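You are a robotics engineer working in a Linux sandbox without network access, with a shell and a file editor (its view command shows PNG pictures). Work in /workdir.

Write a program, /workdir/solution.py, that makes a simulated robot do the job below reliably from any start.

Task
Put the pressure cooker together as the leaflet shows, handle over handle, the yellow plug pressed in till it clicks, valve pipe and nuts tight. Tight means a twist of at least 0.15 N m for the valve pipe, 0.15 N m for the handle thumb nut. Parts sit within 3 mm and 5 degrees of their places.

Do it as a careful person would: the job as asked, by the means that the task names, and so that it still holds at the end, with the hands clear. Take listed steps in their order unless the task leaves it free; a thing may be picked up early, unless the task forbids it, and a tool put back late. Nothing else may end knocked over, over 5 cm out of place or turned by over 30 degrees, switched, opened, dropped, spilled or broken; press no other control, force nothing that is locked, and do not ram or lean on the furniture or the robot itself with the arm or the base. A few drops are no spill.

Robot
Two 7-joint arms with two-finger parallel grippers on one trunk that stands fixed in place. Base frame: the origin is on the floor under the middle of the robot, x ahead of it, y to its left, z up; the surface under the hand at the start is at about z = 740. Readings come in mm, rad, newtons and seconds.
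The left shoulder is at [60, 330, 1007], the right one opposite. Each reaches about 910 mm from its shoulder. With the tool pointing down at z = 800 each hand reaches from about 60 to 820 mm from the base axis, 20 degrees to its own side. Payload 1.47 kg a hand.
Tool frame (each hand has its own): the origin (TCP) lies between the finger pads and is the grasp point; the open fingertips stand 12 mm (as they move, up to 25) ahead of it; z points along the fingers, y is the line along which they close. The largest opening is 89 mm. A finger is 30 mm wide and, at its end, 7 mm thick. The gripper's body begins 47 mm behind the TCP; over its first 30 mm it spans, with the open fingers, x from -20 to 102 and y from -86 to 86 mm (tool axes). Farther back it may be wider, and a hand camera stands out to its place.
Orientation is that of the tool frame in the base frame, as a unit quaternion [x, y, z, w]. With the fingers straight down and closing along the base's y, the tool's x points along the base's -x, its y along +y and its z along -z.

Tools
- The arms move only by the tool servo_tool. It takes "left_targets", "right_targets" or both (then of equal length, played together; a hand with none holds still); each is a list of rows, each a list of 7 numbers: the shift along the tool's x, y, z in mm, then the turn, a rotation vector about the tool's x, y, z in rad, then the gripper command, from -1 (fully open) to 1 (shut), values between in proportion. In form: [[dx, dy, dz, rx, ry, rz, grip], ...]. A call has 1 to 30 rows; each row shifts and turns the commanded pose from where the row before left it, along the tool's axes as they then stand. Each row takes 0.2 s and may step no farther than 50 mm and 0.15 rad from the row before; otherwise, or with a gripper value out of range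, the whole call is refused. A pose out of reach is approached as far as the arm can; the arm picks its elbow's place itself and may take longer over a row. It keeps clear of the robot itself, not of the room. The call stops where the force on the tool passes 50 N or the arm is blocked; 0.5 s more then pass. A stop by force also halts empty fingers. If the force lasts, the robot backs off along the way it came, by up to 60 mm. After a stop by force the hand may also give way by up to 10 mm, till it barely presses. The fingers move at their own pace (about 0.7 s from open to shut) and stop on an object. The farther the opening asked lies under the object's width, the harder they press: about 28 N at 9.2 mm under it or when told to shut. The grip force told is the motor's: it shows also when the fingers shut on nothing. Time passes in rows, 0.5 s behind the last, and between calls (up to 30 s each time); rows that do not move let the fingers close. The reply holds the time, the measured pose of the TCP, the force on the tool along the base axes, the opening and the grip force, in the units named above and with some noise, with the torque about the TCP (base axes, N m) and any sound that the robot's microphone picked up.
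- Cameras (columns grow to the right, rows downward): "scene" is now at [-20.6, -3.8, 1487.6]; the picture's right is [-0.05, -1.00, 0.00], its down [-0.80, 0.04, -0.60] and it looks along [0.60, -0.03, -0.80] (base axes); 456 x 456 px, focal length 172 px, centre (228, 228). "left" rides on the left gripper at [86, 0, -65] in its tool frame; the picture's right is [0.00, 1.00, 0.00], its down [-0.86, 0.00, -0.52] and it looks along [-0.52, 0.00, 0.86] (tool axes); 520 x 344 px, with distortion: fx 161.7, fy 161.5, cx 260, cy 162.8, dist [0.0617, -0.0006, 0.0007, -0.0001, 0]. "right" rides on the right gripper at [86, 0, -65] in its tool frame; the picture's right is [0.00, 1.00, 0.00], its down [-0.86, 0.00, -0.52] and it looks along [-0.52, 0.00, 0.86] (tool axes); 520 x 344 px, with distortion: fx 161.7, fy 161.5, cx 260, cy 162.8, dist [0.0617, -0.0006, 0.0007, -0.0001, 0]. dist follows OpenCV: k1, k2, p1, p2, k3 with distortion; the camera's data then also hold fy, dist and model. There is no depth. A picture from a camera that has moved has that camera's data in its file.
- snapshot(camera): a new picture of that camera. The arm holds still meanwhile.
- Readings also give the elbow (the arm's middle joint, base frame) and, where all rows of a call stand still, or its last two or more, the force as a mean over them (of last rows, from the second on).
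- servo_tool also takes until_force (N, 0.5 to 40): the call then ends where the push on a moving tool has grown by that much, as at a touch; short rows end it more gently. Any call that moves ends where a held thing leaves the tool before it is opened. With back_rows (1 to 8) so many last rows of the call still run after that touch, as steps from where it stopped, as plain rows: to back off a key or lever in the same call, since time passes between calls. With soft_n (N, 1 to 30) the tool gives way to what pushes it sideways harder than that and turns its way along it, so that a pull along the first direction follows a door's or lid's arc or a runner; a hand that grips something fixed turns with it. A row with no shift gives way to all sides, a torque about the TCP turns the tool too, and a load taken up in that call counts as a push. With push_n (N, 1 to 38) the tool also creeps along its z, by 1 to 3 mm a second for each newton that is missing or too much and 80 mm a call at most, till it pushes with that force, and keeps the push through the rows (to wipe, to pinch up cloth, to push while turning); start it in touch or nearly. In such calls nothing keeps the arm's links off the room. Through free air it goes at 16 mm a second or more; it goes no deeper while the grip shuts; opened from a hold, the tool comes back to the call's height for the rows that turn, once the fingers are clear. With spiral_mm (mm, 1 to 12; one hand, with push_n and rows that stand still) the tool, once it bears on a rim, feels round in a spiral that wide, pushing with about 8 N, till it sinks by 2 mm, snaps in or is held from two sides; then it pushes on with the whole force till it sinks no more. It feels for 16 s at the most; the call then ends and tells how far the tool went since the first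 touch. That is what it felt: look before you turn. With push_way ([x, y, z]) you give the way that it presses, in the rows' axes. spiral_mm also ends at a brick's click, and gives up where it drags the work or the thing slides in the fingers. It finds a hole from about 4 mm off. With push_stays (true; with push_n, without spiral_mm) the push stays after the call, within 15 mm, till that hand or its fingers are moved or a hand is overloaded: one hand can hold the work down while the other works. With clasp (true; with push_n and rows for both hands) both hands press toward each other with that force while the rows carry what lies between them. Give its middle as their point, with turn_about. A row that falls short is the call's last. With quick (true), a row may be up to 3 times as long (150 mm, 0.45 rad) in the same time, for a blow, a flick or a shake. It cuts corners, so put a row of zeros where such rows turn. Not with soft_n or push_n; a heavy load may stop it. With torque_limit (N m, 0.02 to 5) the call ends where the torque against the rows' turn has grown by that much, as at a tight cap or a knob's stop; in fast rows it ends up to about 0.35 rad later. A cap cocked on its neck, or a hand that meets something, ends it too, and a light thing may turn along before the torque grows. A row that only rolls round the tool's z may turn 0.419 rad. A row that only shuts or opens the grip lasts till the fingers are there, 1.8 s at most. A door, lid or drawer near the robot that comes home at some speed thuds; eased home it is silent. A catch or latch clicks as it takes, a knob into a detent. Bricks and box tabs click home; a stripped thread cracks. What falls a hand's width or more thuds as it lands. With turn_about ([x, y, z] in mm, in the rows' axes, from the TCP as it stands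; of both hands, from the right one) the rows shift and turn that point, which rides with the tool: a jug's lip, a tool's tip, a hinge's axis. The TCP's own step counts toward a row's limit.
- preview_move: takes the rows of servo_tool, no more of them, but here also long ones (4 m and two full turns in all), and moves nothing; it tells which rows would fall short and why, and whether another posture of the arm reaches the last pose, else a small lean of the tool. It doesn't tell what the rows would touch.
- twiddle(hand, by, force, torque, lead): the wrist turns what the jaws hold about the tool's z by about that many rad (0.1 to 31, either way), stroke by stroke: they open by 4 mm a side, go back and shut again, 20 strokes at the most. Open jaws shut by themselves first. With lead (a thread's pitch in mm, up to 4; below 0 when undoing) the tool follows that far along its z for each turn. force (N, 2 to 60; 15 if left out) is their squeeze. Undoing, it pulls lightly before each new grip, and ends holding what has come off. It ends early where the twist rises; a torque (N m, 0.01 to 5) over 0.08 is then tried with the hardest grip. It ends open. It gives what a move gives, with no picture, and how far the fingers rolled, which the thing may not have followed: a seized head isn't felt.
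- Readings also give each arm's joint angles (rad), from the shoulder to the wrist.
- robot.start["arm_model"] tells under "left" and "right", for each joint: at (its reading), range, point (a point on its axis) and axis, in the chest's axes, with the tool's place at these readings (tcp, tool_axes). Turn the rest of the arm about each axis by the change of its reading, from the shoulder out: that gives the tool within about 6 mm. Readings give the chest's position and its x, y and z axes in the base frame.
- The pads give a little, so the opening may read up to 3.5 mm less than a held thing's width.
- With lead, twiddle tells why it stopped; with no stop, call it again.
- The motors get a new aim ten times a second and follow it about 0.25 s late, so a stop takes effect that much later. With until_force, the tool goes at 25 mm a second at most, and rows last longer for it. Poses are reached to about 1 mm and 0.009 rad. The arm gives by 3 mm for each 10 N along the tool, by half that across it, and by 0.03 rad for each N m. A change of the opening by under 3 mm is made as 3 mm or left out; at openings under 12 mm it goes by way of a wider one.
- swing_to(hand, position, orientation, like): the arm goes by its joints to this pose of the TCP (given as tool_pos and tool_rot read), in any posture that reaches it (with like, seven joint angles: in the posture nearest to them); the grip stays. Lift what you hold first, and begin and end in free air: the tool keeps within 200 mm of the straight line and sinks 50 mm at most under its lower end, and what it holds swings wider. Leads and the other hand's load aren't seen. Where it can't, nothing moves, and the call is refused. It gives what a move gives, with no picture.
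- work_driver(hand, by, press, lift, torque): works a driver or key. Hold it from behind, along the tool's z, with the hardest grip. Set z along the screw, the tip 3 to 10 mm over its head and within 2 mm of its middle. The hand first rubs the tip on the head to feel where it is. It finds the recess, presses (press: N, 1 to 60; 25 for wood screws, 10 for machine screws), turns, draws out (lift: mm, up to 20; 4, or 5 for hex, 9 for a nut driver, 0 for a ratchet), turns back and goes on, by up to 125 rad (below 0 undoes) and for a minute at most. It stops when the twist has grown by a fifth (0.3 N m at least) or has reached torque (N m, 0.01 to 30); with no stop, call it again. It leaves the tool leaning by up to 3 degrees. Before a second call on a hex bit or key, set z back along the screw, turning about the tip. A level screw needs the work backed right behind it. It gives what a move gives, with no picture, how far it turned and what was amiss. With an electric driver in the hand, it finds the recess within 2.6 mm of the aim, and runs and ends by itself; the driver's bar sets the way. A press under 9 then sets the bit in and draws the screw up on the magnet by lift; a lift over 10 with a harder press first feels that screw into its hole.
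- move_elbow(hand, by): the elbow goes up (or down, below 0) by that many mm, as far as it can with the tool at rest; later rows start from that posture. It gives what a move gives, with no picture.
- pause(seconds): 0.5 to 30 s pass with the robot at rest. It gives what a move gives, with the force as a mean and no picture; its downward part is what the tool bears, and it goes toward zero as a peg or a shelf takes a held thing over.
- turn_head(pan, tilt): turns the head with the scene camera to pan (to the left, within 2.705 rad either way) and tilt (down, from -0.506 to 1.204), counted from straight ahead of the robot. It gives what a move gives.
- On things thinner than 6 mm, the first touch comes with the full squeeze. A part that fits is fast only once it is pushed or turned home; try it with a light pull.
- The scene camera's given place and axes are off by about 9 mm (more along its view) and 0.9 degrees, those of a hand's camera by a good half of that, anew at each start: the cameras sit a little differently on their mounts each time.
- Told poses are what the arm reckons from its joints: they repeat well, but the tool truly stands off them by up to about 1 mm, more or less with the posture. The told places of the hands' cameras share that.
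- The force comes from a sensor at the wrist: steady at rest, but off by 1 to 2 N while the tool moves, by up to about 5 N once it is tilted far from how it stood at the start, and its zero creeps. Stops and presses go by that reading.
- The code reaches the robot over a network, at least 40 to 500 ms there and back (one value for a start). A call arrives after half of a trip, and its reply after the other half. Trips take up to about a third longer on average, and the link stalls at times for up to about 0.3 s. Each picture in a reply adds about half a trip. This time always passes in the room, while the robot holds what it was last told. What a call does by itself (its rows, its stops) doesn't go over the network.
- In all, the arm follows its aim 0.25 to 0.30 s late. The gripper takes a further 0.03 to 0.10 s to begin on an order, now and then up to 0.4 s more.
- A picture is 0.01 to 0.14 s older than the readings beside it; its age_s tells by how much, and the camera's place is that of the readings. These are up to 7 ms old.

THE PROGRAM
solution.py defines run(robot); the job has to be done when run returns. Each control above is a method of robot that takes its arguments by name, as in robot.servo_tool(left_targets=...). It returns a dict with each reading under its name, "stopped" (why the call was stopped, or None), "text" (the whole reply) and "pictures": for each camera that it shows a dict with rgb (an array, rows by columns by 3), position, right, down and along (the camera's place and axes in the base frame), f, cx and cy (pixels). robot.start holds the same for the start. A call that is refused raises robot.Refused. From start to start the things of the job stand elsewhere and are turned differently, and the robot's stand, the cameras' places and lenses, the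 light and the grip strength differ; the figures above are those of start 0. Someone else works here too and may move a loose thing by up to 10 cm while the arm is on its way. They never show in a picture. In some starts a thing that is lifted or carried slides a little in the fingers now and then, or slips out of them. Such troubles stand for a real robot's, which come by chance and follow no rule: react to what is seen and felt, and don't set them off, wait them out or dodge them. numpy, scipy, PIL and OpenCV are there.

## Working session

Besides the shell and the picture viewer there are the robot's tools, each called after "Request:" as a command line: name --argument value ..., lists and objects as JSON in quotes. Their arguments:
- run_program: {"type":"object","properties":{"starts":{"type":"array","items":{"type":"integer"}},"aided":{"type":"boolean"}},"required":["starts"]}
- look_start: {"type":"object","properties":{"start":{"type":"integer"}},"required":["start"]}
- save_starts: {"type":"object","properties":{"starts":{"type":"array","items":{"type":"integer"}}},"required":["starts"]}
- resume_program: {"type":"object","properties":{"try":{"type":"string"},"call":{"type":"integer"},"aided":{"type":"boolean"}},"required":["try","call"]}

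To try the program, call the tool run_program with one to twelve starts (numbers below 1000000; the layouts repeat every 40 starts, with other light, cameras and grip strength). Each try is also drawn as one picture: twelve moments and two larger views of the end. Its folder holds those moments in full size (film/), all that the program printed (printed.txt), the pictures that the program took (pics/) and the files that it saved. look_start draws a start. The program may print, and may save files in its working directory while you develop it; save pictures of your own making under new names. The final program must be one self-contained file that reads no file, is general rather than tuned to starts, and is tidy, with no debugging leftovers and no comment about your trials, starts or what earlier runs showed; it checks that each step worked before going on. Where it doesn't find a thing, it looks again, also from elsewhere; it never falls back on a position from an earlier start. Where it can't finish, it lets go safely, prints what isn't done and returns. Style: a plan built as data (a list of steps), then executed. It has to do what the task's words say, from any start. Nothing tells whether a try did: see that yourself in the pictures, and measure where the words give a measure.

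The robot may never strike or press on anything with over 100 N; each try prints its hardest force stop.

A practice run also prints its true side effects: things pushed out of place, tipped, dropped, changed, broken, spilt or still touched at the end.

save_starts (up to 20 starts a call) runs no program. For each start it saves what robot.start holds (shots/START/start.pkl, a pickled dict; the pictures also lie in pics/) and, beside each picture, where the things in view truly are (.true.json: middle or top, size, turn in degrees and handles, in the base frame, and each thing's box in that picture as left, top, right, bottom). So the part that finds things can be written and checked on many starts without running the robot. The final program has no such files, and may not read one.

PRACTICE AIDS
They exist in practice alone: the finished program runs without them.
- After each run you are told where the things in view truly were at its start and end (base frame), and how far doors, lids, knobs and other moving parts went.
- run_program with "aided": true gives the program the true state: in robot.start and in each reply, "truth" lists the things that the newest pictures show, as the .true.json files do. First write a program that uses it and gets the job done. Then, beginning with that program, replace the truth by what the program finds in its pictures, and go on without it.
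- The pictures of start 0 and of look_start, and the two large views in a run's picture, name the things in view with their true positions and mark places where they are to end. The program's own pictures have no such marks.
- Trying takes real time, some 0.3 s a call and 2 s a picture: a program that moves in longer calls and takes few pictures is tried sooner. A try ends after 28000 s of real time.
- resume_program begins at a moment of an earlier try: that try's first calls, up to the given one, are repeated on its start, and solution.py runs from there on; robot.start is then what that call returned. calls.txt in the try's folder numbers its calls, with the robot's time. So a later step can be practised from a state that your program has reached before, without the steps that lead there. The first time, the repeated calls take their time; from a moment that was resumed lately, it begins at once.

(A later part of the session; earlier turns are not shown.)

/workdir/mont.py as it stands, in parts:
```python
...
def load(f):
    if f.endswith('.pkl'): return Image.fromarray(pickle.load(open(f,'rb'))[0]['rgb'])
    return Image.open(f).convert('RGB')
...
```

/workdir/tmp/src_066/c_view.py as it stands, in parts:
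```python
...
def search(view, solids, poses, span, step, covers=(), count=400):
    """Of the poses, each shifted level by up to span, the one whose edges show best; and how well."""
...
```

```bash
cd /workdir; sed -n 1,335p src/p_steps.py; cat src/z_plan.py
```

```text
# ---------------------------------------------------------------- the steps

# Where a part goes: x and z of its origin in the frame of what takes it; how high over that it meets the seat's mouth;
# how far it must then sink to have entered, under what push, with what play and through how wide a funnel; and the
# solids that mark the seat in a picture.
Seat = namedtuple("Seat", "kind x z mouth entry push play funnel mark", defaults=(0, ()))
RIM_SEAT = Seat(LID, 0, LID_SEAT, 12, 9, 5, 2.0)
PLUG_SEAT = Seat(PLUG, SOCKET_X, SOCKET_TOP - 8, 8.3, 4.3, 6, 0.5, 2.8, LID.solids[4:5])
WASHER_SEAT = Seat(WASHER, 0, BOSS_TOP, 11.4, 4, 3, 0.55, 0, LID.solids[2:4])
PIPE_SEAT = Seat(PIPE, 0, BOSS_TOP + 3, 8.4, 2.0, 3, 0.7, 1.8, LID.solids[2:4])
WEIGHT_SEAT = Seat(WEIGHT, 0, BOSS_TOP + 16.7, 15.6, 10, 3, 0.7, 0, (PIPE.body.moved(0, BOSS_TOP + 3),))
HANDLE_SEAT = Seat(HANDLE, 0, BRACKET_TOP, 25, 19, 4, 0.7)
NUT_SEATS = [Seat(NUT, x, BRACKET_TOP + TAB_TOP, 13, 1.2, 2.5, 0.7) for x in STUDS_X]
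HANDLE_WAY = rad(120)
LEVEL_ROLL = -0.55  # a level hand that points straight away from the shoulder takes the wrist to its stops
STROKE = 4.2
TIGHT = 0.21
# How the left hand keeps the lid from turning: the fingertips' x and z on the lid, the wrist's lean, and the opening.
# The thin bracket is only straddled, since it would creep in a pinch and lift the lid.
BY_BRACKET, BY_HANDLES = (125, 5, rad(20), 29.5), (218, -3, rad(35), 0)


class Job(Hands):
    """The steps of the leaflet. Each looks first, so that it can be tried again after a mishap."""

    def __init__(self, robot):
        super().__init__(robot)
        self.begun = set()
        self.lid_home = None

    def get_bearings(self):
        """Find the things on the table, and gauge the right camera at the gasket."""
        for shift in STATION_SHIFTS:
            self.survey(shift)
            if len(self.all_of(POT, GASKET, LID)) == 3:
                gasket = self.one(GASKET)
                gasket.pose = Pose(self.gauge(self.arms["right"], gasket.pose.p))
                return
        raise Trouble("pot, lid and gasket were not all found")

    def pot_merit(self, goal):
        """How well both hands can work at the pot and beside it, once it is drawn to goal."""
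        start = self.one(POT).pose.p
        trays = [Box(-165, 165, -120, 120, -1, 1).gap(tray.pose.inverse() @ goal.p[None])[0] - 84
                 for tray in self.all_of(*TRAYS)]
        room = trays + [min(apart(thing.middle, goal.p) - 135, from_path(thing.middle, start, goal.p) - 100)
                        for thing in self.all_of(*SMALL) if apart(thing.middle, start) > 95]
        room += [apart(thing.middle, goal @ (X * 220)) - 110 for thing in self.all_of(HANDLE)]
        room += [self.arms[side].slack(Pose(goal @ vec(x, 0, 240), pointing_down(np.pi)))
                 for side, x in (("left", 0), ("right", STUDS_X[1]))]
        return -1 if min(trays) < 3 else 500 - norm(np.minimum(np.array(room) - 25, 0)) - 0.04 * abs(goal.p[1] + 20)

    def stand_pot(self):
        """Draw the pot to where both hands reach all of it."""
        x = max(540, self.one(TRAYS[0]).pose.p[0] - 105)
        grips = [Grip(Pose((185, 0, 128), pointing_down(yaw)), WIDEST_GRIP, 27.5) for yaw in (0, np.pi)]
        grips += [Grip(upright(np.zeros(3), at) @ Pose((87, 0, 127), pointing_down(yaw)), 50, 14.3)
                  for at in degrees(30, 330, 15) for yaw in (np.pi / 2, -np.pi / 2)]
        places = [upright((x, y, TABLE), HANDLE_WAY) for y in range(-160, 141, 10)]
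        for _ in range(4):
            pot = self.find(POT)
            goal = best(places, self.pot_merit, "there is no room for the pot")
            if (abs(pot.pose.p[0] - x) < 15 and abs(wrap(goal.yaw - pot.pose.yaw)) < rad(12)
                    and self.pot_merit(pot.pose) > self.pot_merit(goal) - 8):
                return
            self.drag(pot, grips, goal)
        raise Trouble("the pot did not come to its place")

    def lay_gasket(self):
        """Lay the gasket round the pot's lip, and again if it has come to lie askew."""
        arm = self.arms["right"]
        for _ in range(4):
            pot, gasket = self.find(POT), self.find(GASKET)
            seat = Pose(pot.pose.p + Z * FLANGE)
            off = seat.inverse() @ gasket.pose
            if norm(off.p[:2]) < 3.5 and abs(off.p[2]) < 2 and off.tilt < rad(1.5):
                self.fitted.append(GASKET)
                pot.mounted = (GASKET.body.moved(0, FLANGE),)
                return
            move = seat.shifted(Z * 20) @ gasket.pose.inverse()
            grips = [Grip(gasket.pose @ upright(Z * z, at) @ tips_at(X * 89.6, pointing_down(yaw), 8.3), 30, 8.3)
                     for z in (0.5, 2.5) for at in degrees(0, 345, 15) for yaw in (np.pi / 2, -np.pi / 2)]
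            self.pick(arm, gasket, self.grip_for(arm, gasket, grips, move))
            self.carry(seat.shifted(Z * 35), pot)
            arm.settle(seat.shifted(Z * 12) @ self.load.held.inverse())
            arm.touch(-Z * 14, 3)
            self.let_go(arm, 20)
            self.put(GASKET, seat)
        raise Trouble("the gasket does not lie in its place")

    def gauge_left(self):
        """Gauge the left camera at the gasket on the pot, and look over the table anew."""
        self.gauge(self.arms["left"], self.one(POT).pose.p + Z * FLANGE)
        self.survey()

    def pick_lid(self, arm, lid, goal):
        """Take the lid by its boss, so that it can be set down at goal."""
        grips = [Grip(lid.pose @ tips_at(Z * 23, pointing_down(yaw), 27.9), 56, 27.9) for yaw in degrees(0, 345, 15)]
        self.pick(arm, lid, self.grip_for(arm, lid, grips, goal @ lid.pose.inverse()))

    def note_lid_left(self):
        """Note the lid where it has left the fingers: on the pot, if that stands under it."""
        arm, lid, _, held = self.load
        pose, pot = arm.tool @ held, self.one(POT).pose
        on_pot = apart(pose.p, pot.p) < 50
        p = pot.p + Z * LID_SEAT if on_pot else self.on_floor(pose.p)
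        self.things.append(Thing(LID, upright(p, pose.yaw), lid.mounted))
        if on_pot:
            self.fitted.append(LID)
            self.begun.add(RIM_SEAT)

    def set_lid(self):
        """Lower the lid over the gasket."""
        arm = self.arms["left"]
        if LID not in self.fitted:
            pot = self.find(POT, arm)
            lid = self.find(LID, arm)
            seat, self.lid_home = pot.pose.shifted(Z * LID_SEAT), lid.pose
            self.pick_lid(arm, lid, seat)
            self.carry(seat.shifted(Z * 36), pot)
            self.insert(seat, RIM_SEAT)
            self.note_lid_left()
            self.let_go(arm, 56)

    def lid_is_askew(self):
        """Look at the lid from three sides. Tells whether it rides on the pot's lip."""
        arm, lid = self.arms["left"], self.one(LID)
        pose, share = spot_tilt(self.look_round(arm, lid.pose.p + Z * 15), lid)
        if share < 0.35 or (pose.tilt < rad(2.5) and pose.p[2] < TABLE + LID_SEAT + 2.5):
            return False
        lid.pose = pose
        return True

    def mend_lid(self):
        """Where the lid has come askew, lift it off, put pot and gasket right, and set it on again."""
        if LID in self.fitted and self.lid_is_askew():
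            arm, lid = self.arms["left"], self.one(LID)
            home = upright(self.lid_home.p, lid.pose.yaw)
            self.fitted.remove(LID)
            self.pick_lid(arm, lid, home)
            self.lay_down(home)
            self.fitted.remove(GASKET)
            self.one(POT).mounted = ()
        if GASKET not in self.fitted:
            self.survey()
            self.stand_pot()
            self.lay_gasket()
        if LID not in self.fitted:
            self.set_lid()
            self.line_up()

    def recover(self):
        """Back off after a mishap, and see that it has not upset the lid."""
        if self.load and self.load.thing.kind is LID and not self.is_held():
            self.note_lid_left()
        self.back_off()
        if RIM_SEAT in self.begun:
            self.mend_lid()

    def find_pot_handle(self, arm):
        """See which way the pot's handle points under the lid. The more it has turned, the clearer it has to show."""
        pot = self.one(POT)
        for side in (None, *(pot.pose.yaw + degrees(0, 270, 90))):
            if side is not None:
                self.look_over(arm, pot.pose.p + Z * LIP + 55 * toward(side), 215, side + np.pi / 2)
            pose, score = spot_turn(self.view, pot, pot.pose, self.covers(pot), 0.03)
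            if score > np.interp(abs(wrap(pose.yaw - pot.pose.yaw)), (0, rad(25)), (0.165, 0.24)):
                pot.pose = fit([self.view], POT.solids[2:], pose, vec(0, 0, 0, 0, 0, 0.1), covers=self.covers(pot))[0]
                return pot.pose.yaw
        raise Trouble("the pot's handle does not show")

    def line_up(self, within=rad(2.5)):
        """Turn the lid till its bracket stands over the pot's handle."""
        arm = self.arms["right"]
        grips = [Grip(tips_at(vec(122, 0, 10), pointing_down(yaw), 26), 46, 26) for yaw in (0, np.pi)]
        for _ in range(4):
            lid = self.find(LID, arm)
            yaw = self.find_pot_handle(arm)
            if abs(wrap(yaw - lid.pose.yaw)) < within:
                return
            self.drag(lid, grips, upright(lid.pose.p, yaw))
        raise Trouble("the lid did not come round")

    def sight(self, arm, seat):
        """Look down on the seat. Returns the pose that the part is to have there."""
        lid = self.one(LID)
        at = vec(np.mean(STUDS_X) if seat is HANDLE_SEAT else seat.x, 0, seat.z + seat.mouth)
        for _ in range(2):
            view = self.look_across(arm, lid, lid.pose @ at, 135)
            if self.track(view, lid, True) < 15:
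                pose = lid.pose
                if seat.mark:
                    pose = fit([view], seat.mark, pose, LEVEL, (1.5, 1.2), [(lid.solids, pose)])[0]
                return pose @ Pose((seat.x, 0, seat.z))
            self.find(LID, arm)
        raise Trouble(f"the seat of the {seat.kind.name} does not show")

    def bears(self, seat):
        """Whether the part shows on its seat, once it has been brought there."""
        if seat not in self.begun:
            return False
        lid = self.find(LID, self.arms["right"])
        return coverage(self.view, seat.kind, lid.pose @ Pose((seat.x, 0, seat.z))) > 0.5

    def mount(self, seat):
        """Note that the part now belongs to the lid."""
        lid, solids = self.one(LID), tuple(solid.moved(seat.x, seat.z) for solid in seat.kind.solids)
        if solids[0] not in lid.mounted:
            lid.mounted += solids
            self.fitted.append(seat.kind)

    def place(self, seat, roll=None):
        """Fetch a small part and set it on its seat, at about this roll of the wrist. Returns the arm that holds it."""
        kind = seat.kind
        p = self.sight(self.arms["right"], seat).p
        self.fetch(kind)
        arm, held = self.load.arm, self.load.held

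        def merit(pose):
            goal = pose @ held.inverse()
            room = self.fitness(arm, goal.shifted(Z * (seat.mouth + 10)), kind.width + 12)
            if goal.R[2, 2] > -0.8:
                return room if room < 0 else room + 1 + np.cos(arm.roll(goal) - arm.sense * LEVEL_ROLL)
            return room if room < 0 else room + 1 + np.cos(goal.yaw if roll is None else arm.roll(goal) - roll)

        poses = [upright(p, yaw) for yaw in degrees(0, 350, 10)]
        pose = best(poses, merit, f"there is no room to set the {kind.name} down")
        self.carry(pose.shifted(Z * (seat.mouth + 14)), self.one(LID))
        self.begun.add(seat)
        self.insert(pose, seat)
        return arm

    def put_on(self, seat):
        """Set a small part on its seat, unless it is there already."""
        if not self.bears(seat):
            self.let_go(self.place(seat), seat.kind.width + 12)
            if not self.bears(seat):
                raise Trouble(f"the {seat.kind.name} is not on its seat")
        self.mount(seat)

    def feel_top(self, arm, pose, kind):
        """Set the shut fingers on top of the part that should be at pose. Returns by how much it stands higher."""
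        tops = [tips_at(pose @ (Z * kind.height), pointing_down(pose.yaw + side * np.pi / 2), 0) for side in (1, -1)]
        top = min(tops, key=lambda top: abs(arm.roll(top)))
        arm.set_opening(0)
        self.travel(arm, top.shifted(Z * 14))
        arm.settle(arm.aim, 0.6)
        arm.touch(-Z * 21, 4)
        return arm.tool.p[2] - top.p[2]

    def press_home(self, seat):
        """Press the part till it clicks."""
        arm = self.arms["right"]
        proud = self.feel_top(arm, self.sight(arm, seat), seat.kind) - arm.tool.p[2]
        arm.follow([arm.aim] * 12, push_n=37)
        arm.ease()
        proud += arm.tool.p[2]
        self.let_go(arm, 40)
        if abs(proud) > (2.5 if arm.clicks else 1):
            raise Trouble(f"the {seat.kind.name} is not home")
        print(f"The {seat.kind.name} is home, and its click was {'heard' if arm.clicks else 'not heard'}.")

    def hold_handles(self, x, z, lean, opening):
        """Close the left hand round the lid's bracket or the handles, with the wrist leaning outward."""
        arm = self.arms["left"]
        pose = self.one(LID).pose @ tips_at(vec(x, 0, z), pointing_down(np.pi, -lean), 27)
        arm.set_opening(FULL_OPENING)
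        arm.move(pose @ Pose(-Z * 130), pose @ Pose(-Z * 65))
        if arm.touch(pose.p - arm.aim.p, 6, 5):
            raise Trouble("the fingers met something on their way to the handles")
        arm.set_opening(opening)
        if abs(arm.opening - max(opening, 27)) > 2.5:
            raise Trouble("the fingers missed the handles")

    def leave_handles(self):
        arm = self.arms["left"]
        arm.set_opening(60)
        arm.move(arm.aim @ Pose(-Z * 100))
        self.park(arm)

    def screw_grip(self, seat, p, yaw=None):
        """The right hand's pose on a threaded part at p; where no yaw is given, rolled back for a full stroke."""
        yaw = self.arms["right"].bearing(p) + np.pi + STROKE / 2 if yaw is None else yaw
        z = TABLE + LID_SEAT + seat.z + seat.kind.body.low + 3
        return tips_at(vec(*p[:2], z), pointing_down(yaw), seat.kind.width)

    def take_hold(self, seat, grip):
        """Close the right hand on a part that is on its thread."""
        arm = self.arms["right"]
        arm.settle(grip, 0.7)
        arm.set_opening(0)
        if abs(arm.opening - seat.kind.width) > 2.5:
            if 3 < arm.opening < 10:
                self.begun.remove(seat)  # the fingers hold the bare thread
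            raise Trouble(f"the fingers missed the {seat.kind.name} on its thread")

    def stroke(self, seat, push):
        """Turn the part as far as the wrist goes, and let go. Tells whether the twist rose on the way."""
        arm = self.arms["right"]
        risen = arm.spin(STROKE / 2 - arm.roll(arm.aim), 0.2, torque_limit=0.08, push_n=push)["stopped"]
        arm.ease()
        arm.set_opening(seat.kind.width + 9)
        return bool(risen)

    def run_down(self, seat, push):
        """Look where the part is and give it up to three strokes. Tells whether the twist has risen."""
        arm, risen = self.arms["right"], False
        grip = self.screw_grip(seat, self.sight(arm, seat).p)
        arm.set_opening(seat.kind.width + 9)
        self.travel(arm, grip.shifted(Z * 35))
        for _ in range(3):
            if not risen:
                arm.spin(-STROKE / 2 - arm.roll(arm.aim), 0.4)
                self.take_hold(seat, grip)
                risen = self.stroke(seat, push)
        arm.move(arm.aim.shifted(Z * 35))
        return risen

    def wring(self, seat, grip):
        """Turn the part in small steps till it is tight or the wrist has gone far enough. Returns the twist reached."""
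        arm, twist = self.arms["right"], 0
        arm.move(grip)
        zero = arm.twist()
        self.take_hold(seat, grip)
        for _ in range(6):
            if twist <= TIGHT:
                twist = arm.creep(0.08) - zero
        arm.set_opening(seat.kind.width + 9)
        return twist

    def tighten(self, seat, hold):
        """Wring the part while the left hand holds the cooker. Tells whether the wrist feels it tight."""
        arm, twist = self.arms["right"], 0


# ---------------------------------------------------------------- the plan

PLAN = [
    ("find the things", Job.get_bearings),
    ("stand the pot within reach", Job.stand_pot),
    ("lay the gasket on the pot", Job.lay_gasket),
    ("gauge the left camera", Job.gauge_left),
    ("set the lid on", Job.set_lid),
    ("turn the lid's bracket over the pot's handle", Job.line_up),
    ("set the plug in its socket", Job.put_on, PLUG_SEAT),
    ("press the plug home", Job.press_home, PLUG_SEAT),
    ("put the washer on", Job.put_on, WASHER_SEAT),
    ("screw the valve pipe tight", Job.screw_on, PIPE_SEAT, 8, BY_BRACKET),
    ("see that the lid still sits true", Job.mend_lid),
    ("turn the lid back over the pot's handle", Job.line_up),
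    ("put the weight on", Job.put_on, WEIGHT_SEAT),
    ("put the lid handle on", Job.set_handle),
    ("screw the inner thumb nut tight", Job.screw_on, NUT_SEATS[0], 3, BY_HANDLES),
    ("screw the outer thumb nut tight", Job.screw_on, NUT_SEATS[1], 2, BY_HANDLES),
    ("see that the weight is still on", Job.put_on, WEIGHT_SEAT),
    ("see that handle stands over handle", Job.line_up),
    ("take the hands away", Job.clear_hands),
]
TRIES = 6


def attempt(job, name, action, *details):
    """Carry out one step; after a mishap, back off, look round and try again. Tells whether it is done."""
    for tried in range(TRIES):
        try:
            if tried:
                job.recover()
            if tried > 1:
                job.survey()
            action(job, *details)
            return True
        except Trouble as trouble:
            print(f"{name}: {trouble}")
    return False


def run(robot):
    job = Job(robot)
    for index, step in enumerate(PLAN):
        if not attempt(job, *step):
            attempt(job, "let go", Job.back_off)
            attempt(job, *PLAN[-1])
            print("Not done:", "; ".join(name for name, *_ in PLAN[index:-1]))
            return
    print("The pressure cooker is put together.")
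```

```bash
cd /workdir; python3 - <<'E'
from PIL import Image, ImageDraw
import glob,re
fs=sorted(glob.glob('runs/070_start152/pics/*.png'))
fs=[f for f in fs if 330<=int(re.search(r'/(\d+)_\w+\.png',f).group(1))<=466]
print(fs)
W,H=520,344
im=Image.new('RGB',(W*3,H*((len(fs)+2)//3)))
for i,f in enumerate(fs):
    p=Image.open(f); ImageDraw.Draw(p).text((4,4),f.split('/')[-1],fill=(255,0,0)); im.paste(p,(W*(i%3),H*(i//3)))
im.save('tmp/m.png')
E
grep -n snapshot runs/070_start152/calls.txt | sed -n 50,70p; sed -n 340,386p runs/070_start152/calls.txt | tr '\n' ';'
```

```text
['runs/070_start152/pics/331_right.png', 'runs/070_start152/pics/336_right.png', 'runs/070_start152/pics/349_right.png', 'runs/070_start152/pics/365_right.png', 'runs/070_start152/pics/393_right.png', 'runs/070_start152/pics/417_right.png', 'runs/070_start152/pics/438_right.png', 'runs/070_start152/pics/449_left.png', 'runs/070_start152/pics/452_left.png', 'runs/070_start152/pics/455_left.png', 'runs/070_start152/pics/459_right.png', 'runs/070_start152/pics/465_right.png']
262:262 381.9 s snapshot
275:275 398.4 s snapshot
283:283 408.2 s snapshot
286:286 411.1 s snapshot
290:290 416.2 s snapshot
293:293 419.7 s snapshot
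298:298 425.4 s snapshot
310:310 440.8 s snapshot
325:325 461.4 s snapshot
351:351 509.2 s snapshot
374:374 550.0 s snapshot
394:394 583.5 s snapshot
404:404 601.6 s snapshot
407:407 610.1 s snapshot
410:410 615.1 s snapshot
414:414 627.1 s snapshot
419:419 634.9 s snapshot
429:429 647.9 s snapshot
432:432 650.3 s snapshot
436:436 658.3 s snapshot
439:439 662.0 s snapshot
340 490.6 s servo_tool;341 493.5 s servo_tool;342 494.3 s servo_tool;343 495.4 s servo_tool;344 500.8 s servo_tool;345 501.6 s servo_tool;346 502.4 s servo_tool;347 503.4 s servo_tool;348 504.2 s servo_tool;349 508.0 s servo_tool;350 509.0 s pause;351 509.2 s snapshot;352 510.5 s servo_tool;353 514.5 s servo_tool;354 515.3 s servo_tool;355 516.2 s servo_tool;356 517.2 s servo_tool;357 522.2 s servo_tool;358 523.0 s servo_tool;359 524.0 s servo_tool;360 526.9 s servo_tool;361 527.6 s servo_tool;362 528.7 s servo_tool;363 535.2 s servo_tool;364 536.0 s servo_tool;365 537.0 s servo_tool;366 539.8 s servo_tool;367 540.7 s servo_tool;368 541.7 s servo_tool;369 542.7 s servo_tool;370 543.7 s servo_tool;371 545.3 s servo_tool;372 549.0 s servo_tool;373 550.0 s pause;374 550.0 s snapshot;375 553.9 s servo_tool;376 555.9 s servo_tool;377 560.1 s servo_tool;378 563.5 s servo_tool;379 564.7 s servo_tool;380 565.7 s servo_tool;381 566.7 s pause;382 567.8 s pause;383 568.8 s pause;384 569.6 s servo_tool;385 570.6 s servo_tool;386 571.4 s servo_tool;
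```

View /workdir/tmp/m.png

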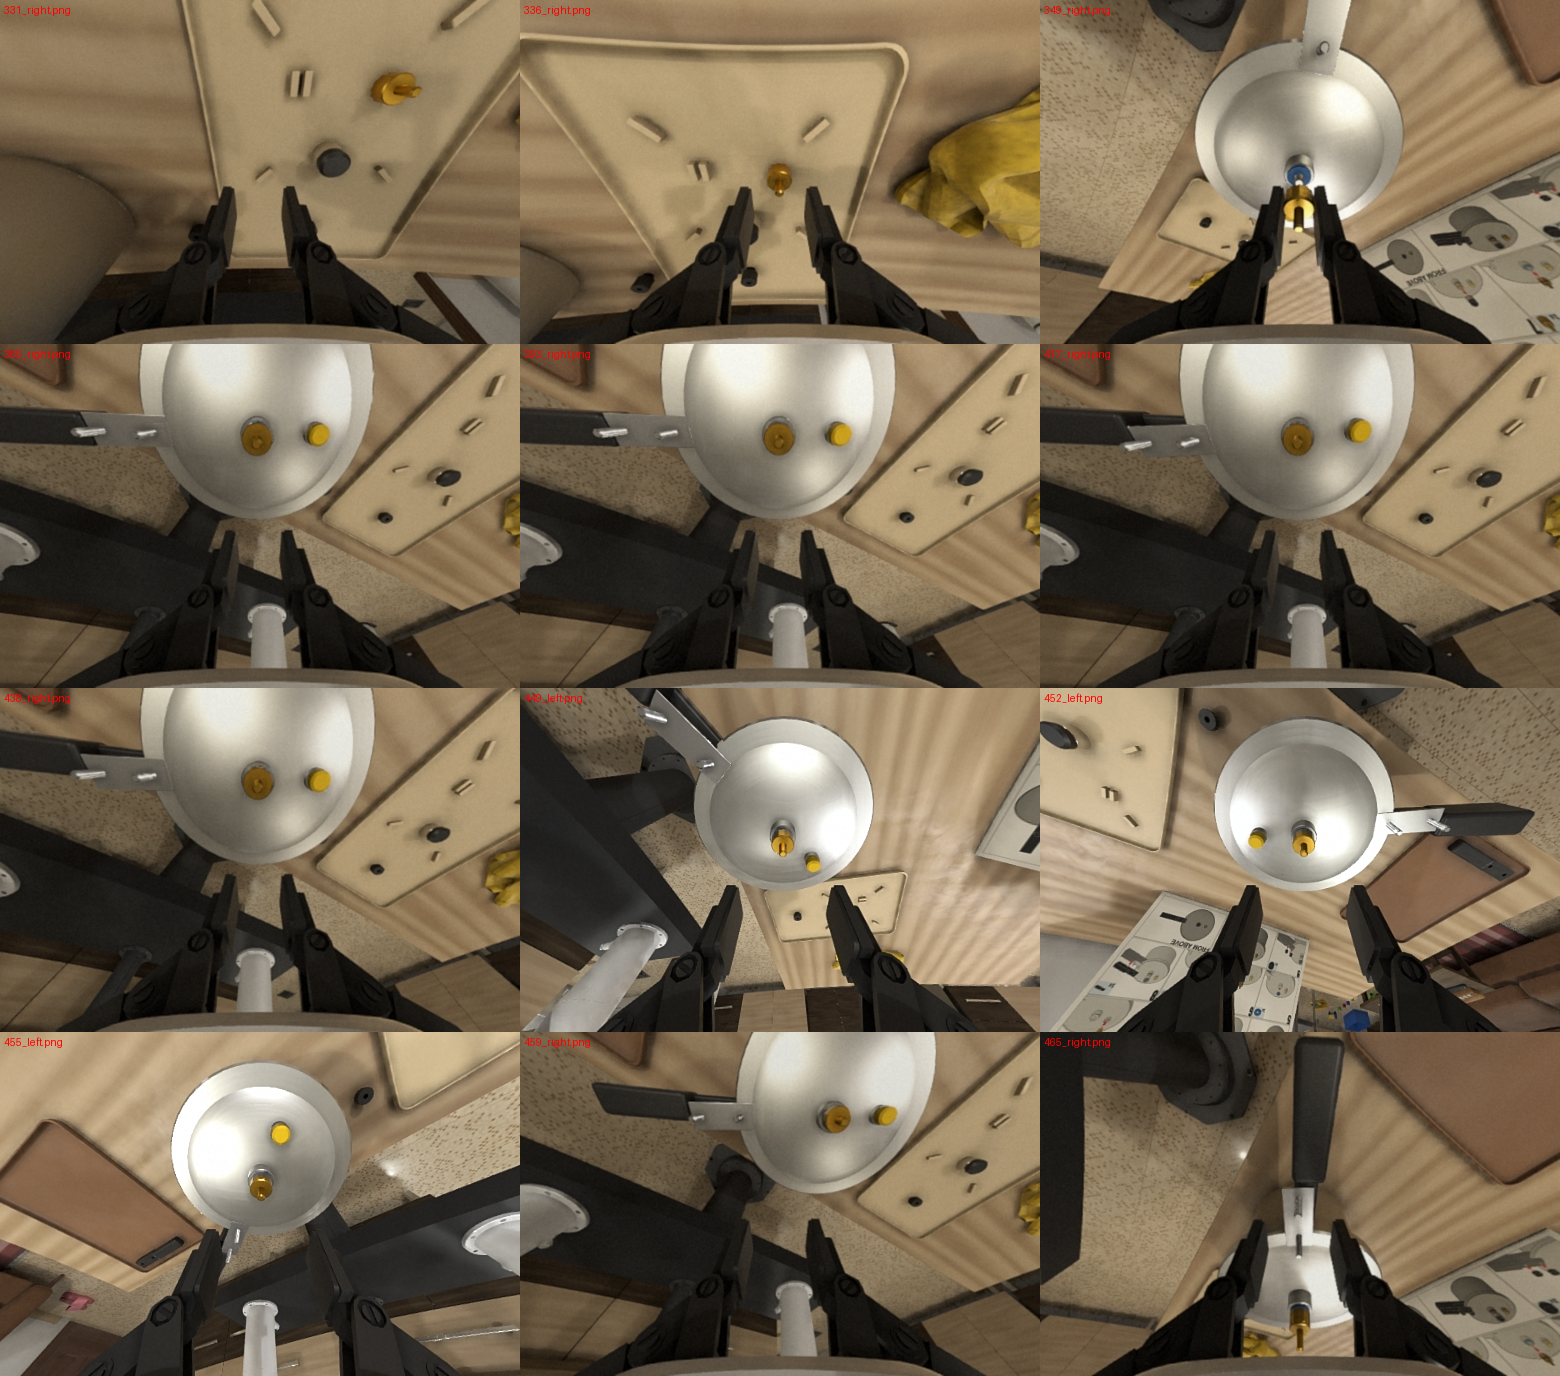

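```bash
cd /workdir; python3 - <<'E'
from PIL import Image, ImageDraw
import glob,re,json
fs=sorted(glob.glob('runs/070_start152/pics/*.png'))
fs=[f for f in fs if 459<=int(re.search(r'/(\d+)_\w+\.png',f).group(1))<=490]
W,H=520,344
im=Image.new('RGB',(W*3,H*((len(fs)+2)//3)))
for i,f in enumerate(fs[:6]):
    p=Image.open(f); ImageDraw.Draw(p).text((4,4),f.split('/')[-1],fill=(255,0,0)); im.paste(p,(W*(i%3),H*(i//3)))
    print(f, {k:v for k,v in json.load(open(f[:-4]+'.json')).items() if k in('position','right','along')})
im.crop((0,0,W*3,H*2)).save('tmp/m.png')
E
cat src/o_hands.py
```

```text
runs/070_start152/pics/459_right.png {'position': [527.1, 37.1, 1067.4], 'right': [0.5508, -0.8346, 0.0016], 'along': [-0.4331, -0.2874, -0.8543]}
runs/070_start152/pics/465_right.png {'position': [424.6, 155.1, 984.9], 'right': [0.8344, 0.5511, -0.0013], 'along': [0.2853, -0.434, -0.8546]}
runs/070_start152/pics/475_right.png {'position': [528.5, 39.1, 1068.2], 'right': [0.5154, -0.857, 0.0028], 'along': [-0.4403, -0.2676, -0.8571]}
runs/070_start152/pics/478_right.png {'position': [528.4, 39.1, 1068.2], 'right': [0.5154, -0.857, 0.0029], 'along': [-0.4402, -0.2676, -0.8571]}
runs/070_start152/pics/482_left.png {'position': [619.5, 329.2, 1119.5], 'right': [0.0012, -1.0, 0.0018], 'along': [-0.1935, -0.002, -0.9811]}
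runs/070_start152/pics/485_right.png {'position': [620.1, -321.1, 1119.8], 'right': [0.0009, -1.0, -0.0001], 'along': [-0.1947, -0.0001, -0.9808]}


# ---------------------------------------------------------------- taking things up and setting them down

HOVER = 32.0
PECKS = 24
OVER_RIM = TABLE + TRAY_RIM + 1.3
MEETING = vec(470, 0, 1130)
HEAD_DOWN = -0.35  # the upward part of a part's axis below which it has to be turned first
SPOTS = np.array([(x, y, 0) for x, y in product(np.arange(-4, 4.1, 0.2), repeat=2)])

Grip = namedtuple("Grip", "pose opening width")
Load = namedtuple("Load", "arm thing grip held")


def tips_at(p, axes, width):
    """The tool pose with these axes that has the middle of the fingertips at p, when they hold this width."""
    return Pose(p - axes[:, 2] * tip_length(width), axes)


def ready_grips(thing):
    """Grips on a small part from which it can be set on its seat: they leave its lower end free."""
    kind, axis = thing.kind, thing.pose.R[:, 2]
    if axis[2] < HEAD_DOWN:
        return []
    if is_lying(thing):
        lean = rad(8)
        across = unit(Z - axis * axis[2])
        tips = thing.pose @ (Z * (kind.hold + FINGER)) + across * (FINGER * np.sin(lean) - kind.body.outer)
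        poses = [tips_at(tips, pointing_down(heading(-axis), np.arcsin(axis[2]) - lean), kind.width)]
    else:
        poses = [tips_at(thing.pose @ (Z * kind.hold), pointing_down(yaw), kind.width) for yaw in degrees(0, 345, 15)]
    return [Grip(pose, kind.width + room, kind.width) for pose in poses for room in (16, 9)]


def laying_axes(thing, grip):
    """The tool's axes for laying the part down from this grip: as it was or, if head down, nearly on its side."""
    if thing.pose.R[2, 2] > HEAD_DOWN:
        return grip.pose.R
    x, _, z = grip.pose.R.T @ thing.pose.R[:, 2]
    lean = np.arctan(z / (x or 1e-9))
    return pointing_down(0, lean - rad(16) * (lean > rad(45)))


def spare_grips(thing, rim_way):
    """Grips on a small part that are only good for laying it elsewhere: leaning, off-centre, or over the tray's rim."""
    kind, lying, grips = thing.kind, is_lying(thing), []
    centre = thing.pose @ (Z * (kind.body.low + kind.body.high) / 2)
    floor = (thing.pose @ wireframe(kind.solids))[:, 2].min()
    for turned, lean, cant, side, z in product(degrees(0, 330, 90 if lying else 30), degrees(-24, 24, 12),
                                               degrees(-20, 20, 20) if lying else [0], (-10, 0, 10), (floor, OVER_RIM)):
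        axes = pointing_down((heading(thing.pose.R[:, 2]) if lying else rim_way) + turned, lean) @ turn(X * cant)
        endwise = lying and abs(np.sin(turned)) > 0.5
        width, p = (kind.height, thing.middle) if endwise else (kind.width, centre)
        aside = vec(p[0], p[1], z + FINGER * abs(np.sin(lean))) + side * unit(axes[:, 0] * (1, 1, 0))
        tips = aside + Z * (width / 2 + 12) * abs(np.sin(cant))
        tips += axes[:, 1] * ((p - tips) @ axes[:, 1])
        deep = (tips - centre) @ axes[:, 2] > 0.7
        if side * lean >= 0 and deep and not (endwise and (cant or kind is PIPE)):
            grips.append(Grip(tips_at(tips, axes, width), width + 10, width))
    return [grip for grip in grips if -0.45 < laying_axes(thing, grip)[2, 0] < 0.8]


def likeliest_spot(misses, seat):
    """Where the seat most likely is, after these contacts: at none of them, but nearer to those that went deeper."""
    away = norm(SPOTS[:, None, :2] - misses[:, :2], axis=2)
    higher = misses[:, 2] - seat.mouth + np.maximum(seat.funnel - away, 0)
    common = higher.sum(1) / (len(misses) + 0.15)
    odds = (1 - 0.95 * np.exp(-(away / seat.play) ** 4)) * (0.05 + np.exp(-2.5 * (higher - common[:, None]) ** 2))
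    return SPOTS[np.argmax(np.log(odds).sum(1) - norm(SPOTS, axis=1) - np.abs(common))]


class Hands(Bench):
    """The bench, with ways to take things up and to set them down."""

    def grip_merit(self, arm, thing, grip):
        """How good the grip is: roomy, wide open and not far rolled. Below zero it has no room."""
        on_stand = thing.kind is WASHER and thing.pose.p[2] > TABLE + TRAY_FLOOR + 1
        if on_stand and abs(np.sin(2 * (grip.pose.yaw - self.one(RESTS).pose.yaw))) > 0.28:
            return -1  # the fingers would ride up on the stand's corners
        merit = self.fitness(arm, grip.pose, grip.opening, thing)
        if merit > 0 and not on_stand:
            merit = min(merit, self.fitness(arm, grip.pose, grip.width, thing) + 1)
        return merit if merit < 0 else (min(merit, 6) + 0.2 * min(grip.opening - grip.width, 16)
                                        + 1 + np.cos(grip.pose.yaw) + 20 * (1 - grip.pose.R[2, 2]))

    def grip_for(self, arm, thing, grips, move):
        """The grip that has most room both where the thing lies and where the move takes it."""
        def merit(grip):
            there = self.fitness(arm, move @ grip.pose, grip.opening, thing)
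            return min(self.grip_merit(arm, thing, grip), 2 * there) * (1 + 0.001 * there)

        return best(grips, merit, f"there is no room to take the {thing.kind.name}")

    def check_place(self, view, thing, within):
        """See that the thing has not been moved, unless it was doubted here before and then found here again."""
        if thing.kind in SMALL and thing.pose.R[2, 2] > -0.9:
            there = coverage(view, thing.kind, thing.pose) > 0.5
        else:
            there = self.track(view, Thing(thing.kind, thing.pose, thing.mounted)) < within
        if not there and all(apart(thing.middle, place) > 3 for place in self.doubted):
            self.doubted.append(thing.middle)
            raise Trouble(f"the {thing.kind.name} is no longer where it was seen")

    def take(self, arm, thing, grip):
        """Close the hand on the thing. Returns the thing's pose in the tool frame."""
        arm.set_opening(grip.opening)
        self.travel(arm, grip.pose.shifted(Z * HOVER))
        self.check_place(arm.look(), thing, max(4.5, 0.3 * (grip.opening - grip.width)))
        arm.touch(-Z * (HOVER - 3), 5, 5)
        if arm.tool.p[2] > grip.pose.p[2] + 6:
            self.barred.append(grip.pose)
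            raise Trouble(f"the fingers met something on their way to the {thing.kind.name}")
        arm.settle(grip.pose.shifted(Z * 3), 0.4 if thing.kind in SMALL else 1.0)
        if is_lying(thing) or thing.kind is WASHER:
            arm.touch(-Z * 6, 3)  # down to the floor, or past the washer's underside
        else:
            arm.touch(-Z * 3, 4)
        arm.set_opening(0)
        if abs(arm.opening - grip.width) > 2.5:
            self.barred.append(grip.pose)
            raise Trouble(f"the fingers missed the {thing.kind.name}")
        held = arm.tool.inverse() @ thing.pose
        return held.shifted((grip.pose.inverse() @ thing.pose).p[1] * Y - held.p[1] * Y)

    def pick(self, arm, thing, grip):
        """Take the thing and lift it clear."""
        self.load = Load(arm, thing, grip, self.take(arm, thing, grip))
        self.things.remove(thing)
        arm.move(arm.aim.shifted(Z * 25), step=10)
        self.check_load()

    def is_held(self):
        return self.load.arm.opening > self.load.grip.width - 2.5

    def check_load(self):
        if not self.is_held():
            raise Trouble(f"the {self.load.thing.kind.name} slipped out of the fingers")

    def note_slide(self, view):
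        """Correct how a large thing sits in the fingers, where the view shows that it has slid."""
        arm, thing, grip, held = self.load
        tool, pads, pts = arm.tool, Z * 18, wireframe(thing.solids)
        starts = [tool @ Pose(pads + Z * z, turn(Y * angle)) @ Pose(-pads) @ held
                  for z, angle in product((0, 4, 8), (0, -0.08, 0.08))]
        fits = [fit([view], thing.solids, start, IN_FINGERS, (3, 2, 1.3), axes=tool.R, pivot=held.inverse() @ pads)
                for start in starts]
        pose, share = max(fits, key=lambda found: found[1] + 0.04 * (found is fits[0]))
        if share > 0.5 and norm(pose @ pts - tool @ held @ pts, axis=1).max() > 4:
            self.load = Load(arm, thing, grip, tool.inverse() @ pose)

    def carry(self, pose, to):
        """Bring what is held to pose, over the thing to, and see that both are as they should be."""
        arm, thing, _, held = self.load
        self.travel(arm, pose @ held.inverse())
        self.check_load()
        view = arm.look()
        if thing.kind in (LID, HANDLE):
            self.note_slide(view)
        view.covers.append((thing.solids, pose))
        if thing.kind is not LID:
            self.check_place(view, to, 9)

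    def let_go(self, arm, opening):
        self.load = None
        arm.set_opening(opening)
        arm.move(arm.aim.shifted(Z * 30), step=15)

    def lay_down(self, pose):
        """Set what is held down at pose."""
        arm, thing, grip, held = self.load
        self.travel(arm, (pose @ held.inverse()).shifted(Z * 15))
        arm.touch(-Z * 20, 3)
        self.things.append(Thing(thing.kind, pose, thing.mounted))
        self.let_go(arm, grip.opening)

    def hand_over(self, held):
        """Pass what is held to the other hand, which comes from the far side and is to have it at the pose held."""
        giver, thing, grip, _ = self.load
        taker = self.other_arm(giver)
        self.travel(giver, Pose(MEETING, pointing_down(taker.sense * np.pi / 2, np.pi / 2)))
        self.note_slide(giver.look())
        goal = giver.tool @ self.load.held @ held.inverse()
        taker.set_opening(grip.opening + 14)
        self.travel(taker, goal @ Pose(-Z * 200), alone=False)
        taker.move(goal @ Pose(-Z * 45))
        if taker.touch(goal.p - taker.aim.p, 6, 5):
            raise Trouble(f"the fingers met something on their way to the {thing.kind.name}")
        taker.set_opening(0)
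        if abs(taker.opening - grip.width) > 2.5:
            raise Trouble(f"the fingers missed the {thing.kind.name}")
        self.load = Load(taker, thing, grip, held)
        giver.set_opening(grip.opening + 14)
        giver.move(giver.aim @ Pose(-Z * 200))
        self.park(giver)

    def drag(self, thing, grips, goal):
        """Slide the thing to goal, by the best of the grips, which are given in its own frame."""
        start = thing.pose
        angle = wrap(goal.yaw - start.yaw)
        angles = [angle] + [angle - np.sign(angle) * 2 * np.pi] * (abs(angle) > 2.4)

        def way(angle, count):
            return [upright(start.p + share * (goal.p - start.p), start.yaw + share * angle)
                    for share in np.linspace(0, 1, count)]

        def merit(option):
            arm, grip, angle = option
            poses = [pose @ grip.pose for pose in way(angle, 9)]
            rolls = np.unwrap([arm.roll(pose) for pose in poses])
            slack = min(arm.slack(pose.shifted(Z * HOVER)) for pose in poses)
            room = min(20 * (MOST_ROLL - np.abs(rolls).max()), slack / 3)
            return room if room < 0 else min(room, 12) + 6 * (grip.width > 20) + (arm is self.arms["right"])

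        options = list(product(self.arms.values(), grips, angles))
        arm, grip, angle = best(options, merit, f"the {thing.kind.name} is out of reach")
        self.take(arm, thing, grip._replace(pose=start @ grip.pose))
        held = thing.pose.inverse() @ arm.aim
        arm.follow([pose @ held for pose in way(angle, int(max(apart(goal.p, start.p) / 10, abs(angle) / 0.06)) + 3)])
        end = arm.tool @ held.inverse()
        thing.pose = upright((*end.p[:2], start.p[2]), end.yaw)
        self.let_go(arm, grip.opening)

    def free_grips(self, arm, thing, grips):
        """Those of the grips that have room and have not failed before, the roomiest first."""
        merits = np.array([-1 if self.is_barred(grip.pose) else self.grip_merit(arm, thing, grip) for grip in grips])
        return [grips[k] for k in np.argsort(-merits) if merits[k] > 0]

    def laying_place(self, arm, thing, grip):
        """The pose in which to lay a small part down from this grip, so that a ready grip has room; or None."""
        tray, held = self.one(TRAYS[0]).pose, grip.pose.inverse() @ thing.pose
        rest = resting(thing.kind, laying_axes(thing, grip) @ held.R)
        poses = [upright(tray @ vec(x, y, TRAY_FLOOR), yaw) @ rest
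                 for x, y, yaw in product(range(-120, 71, 38), (-66, -22, 22, 66), degrees(0, 330, 30))]
        others = [other for other in self.all_of(*SMALL) if other is not thing]

        def merit(pose):
            laid, tool = Thing(thing.kind, pose), pose @ held.inverse()
            ready = min(ready_grips(laid), key=lambda ready: abs(arm.roll(ready.pose)))
            if (max(abs(arm.roll(ready.pose)) + 0.5, abs(arm.roll(tool))) > MOST_ROLL
                    or any(apart(other.middle, laid.middle) < 45 for other in others)):
                return -1
            room = min(self.fitness(arm, tool, grip.opening, thing),
                       self.fitness(arm, ready.pose, ready.opening, thing))
            return room * (2 - abs(arm.roll(ready.pose)) / 3 - apart(laid.middle, thing.middle) / 1000)

        pose = max(poses, key=merit)
        return pose if merit(pose) > 0 else None

    def make_room(self, arm, thing):
        """Shift the part or, where the fingers do not get at it, one of its neighbours."""
        near = [other for other in self.all_of(*SMALL) if apart(other.middle, thing.middle) < 75]
        for other in sorted(near, key=lambda other: apart(other.middle, thing.middle)):
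            other = other if other is thing else self.inspect(arm, other)
            grips = spare_grips(other, self.one(TRAYS[0]).pose.yaw) if other else []
            for grip in self.free_grips(arm, other, grips)[:3]:
                pose = self.laying_place(arm, other, grip)
                if pose:
                    self.pick(arm, other, grip)
                    return self.lay_down(pose)
        self.barred.clear()
        raise Trouble(f"the fingers do not get at the {thing.kind.name}")

    def fetch(self, kind):
        """Take up a small part of this kind."""
        for _ in range(6):
            thing = self.find(kind)
            arm = self.nearest_arm(thing.middle)
            grips = self.free_grips(arm, thing, ready_grips(thing))
            if grips:
                return self.pick(arm, thing, grips[0])
            self.make_room(arm, thing)
        raise Trouble(f"the {kind.name} could not be taken up")

    def insert(self, pose, seat):
        """Lower what is held to pose, trying the likeliest spots round about till it has entered the seat.

        A part that has slid in the fingers meets the seat's mouth sooner, so the highest contact marks the mouth.
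        """
        arm, goal = self.load.arm, pose @ self.load.held.inverse()
        push = seat.push + 2 * (goal.R[2, 2] > -0.8)  # a level hand moves less smoothly
        contacts, drift, mouth, height = np.zeros((0, 3)), np.zeros(3), seat.mouth, seat.mouth + 6
        for _ in range(PECKS):
            spot = likeliest_spot(contacts[contacts[:, 2] >= mouth - seat.entry], seat)
            arm.settle(goal.shifted(spot - drift + Z * height), 0.3)
            arm.touch(-Z * (height + 3), push)
            arm.rest()
            self.check_load()
            off = arm.tool.p - goal.p
            if off[2] < mouth - seat.entry:
                return off[2]
            drift = np.clip(drift + 0.7 * (off - spot) * (1, 1, 0), -2, 2)
            contacts = np.vstack([contacts, off])
            mouth = max(mouth, off[2] - 1)
            height = max(off[2] + 5, mouth + 2.5)
            arm.move(arm.aim.shifted(Z * (height - off[2])))
        raise Trouble(f"the {seat.kind.name} did not go on its seat")

    def back_off(self):
        """Put back what is held, and bring both hands into free air."""
        for arm in self.arms.values():
            arm.aim = arm.tool
        if self.load and self.is_held() and not self.load.arm.touch(Z * 20, 12, 4):
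            self.lay_down(self.load.thing.pose)
        self.load = None
        for arm in self.arms.values():
            if arm.grip > 0.9:
                arm.set_opening(min(arm.opening + 12, FULL_OPENING))
            if arm.aim.p[2] < 960:
                arm.approach(arm.aim.shifted(Z * 50 - arm.aim.R[:, 2] * 30 * (arm.aim.R[2, 2] < -0.5)), step=20)
```

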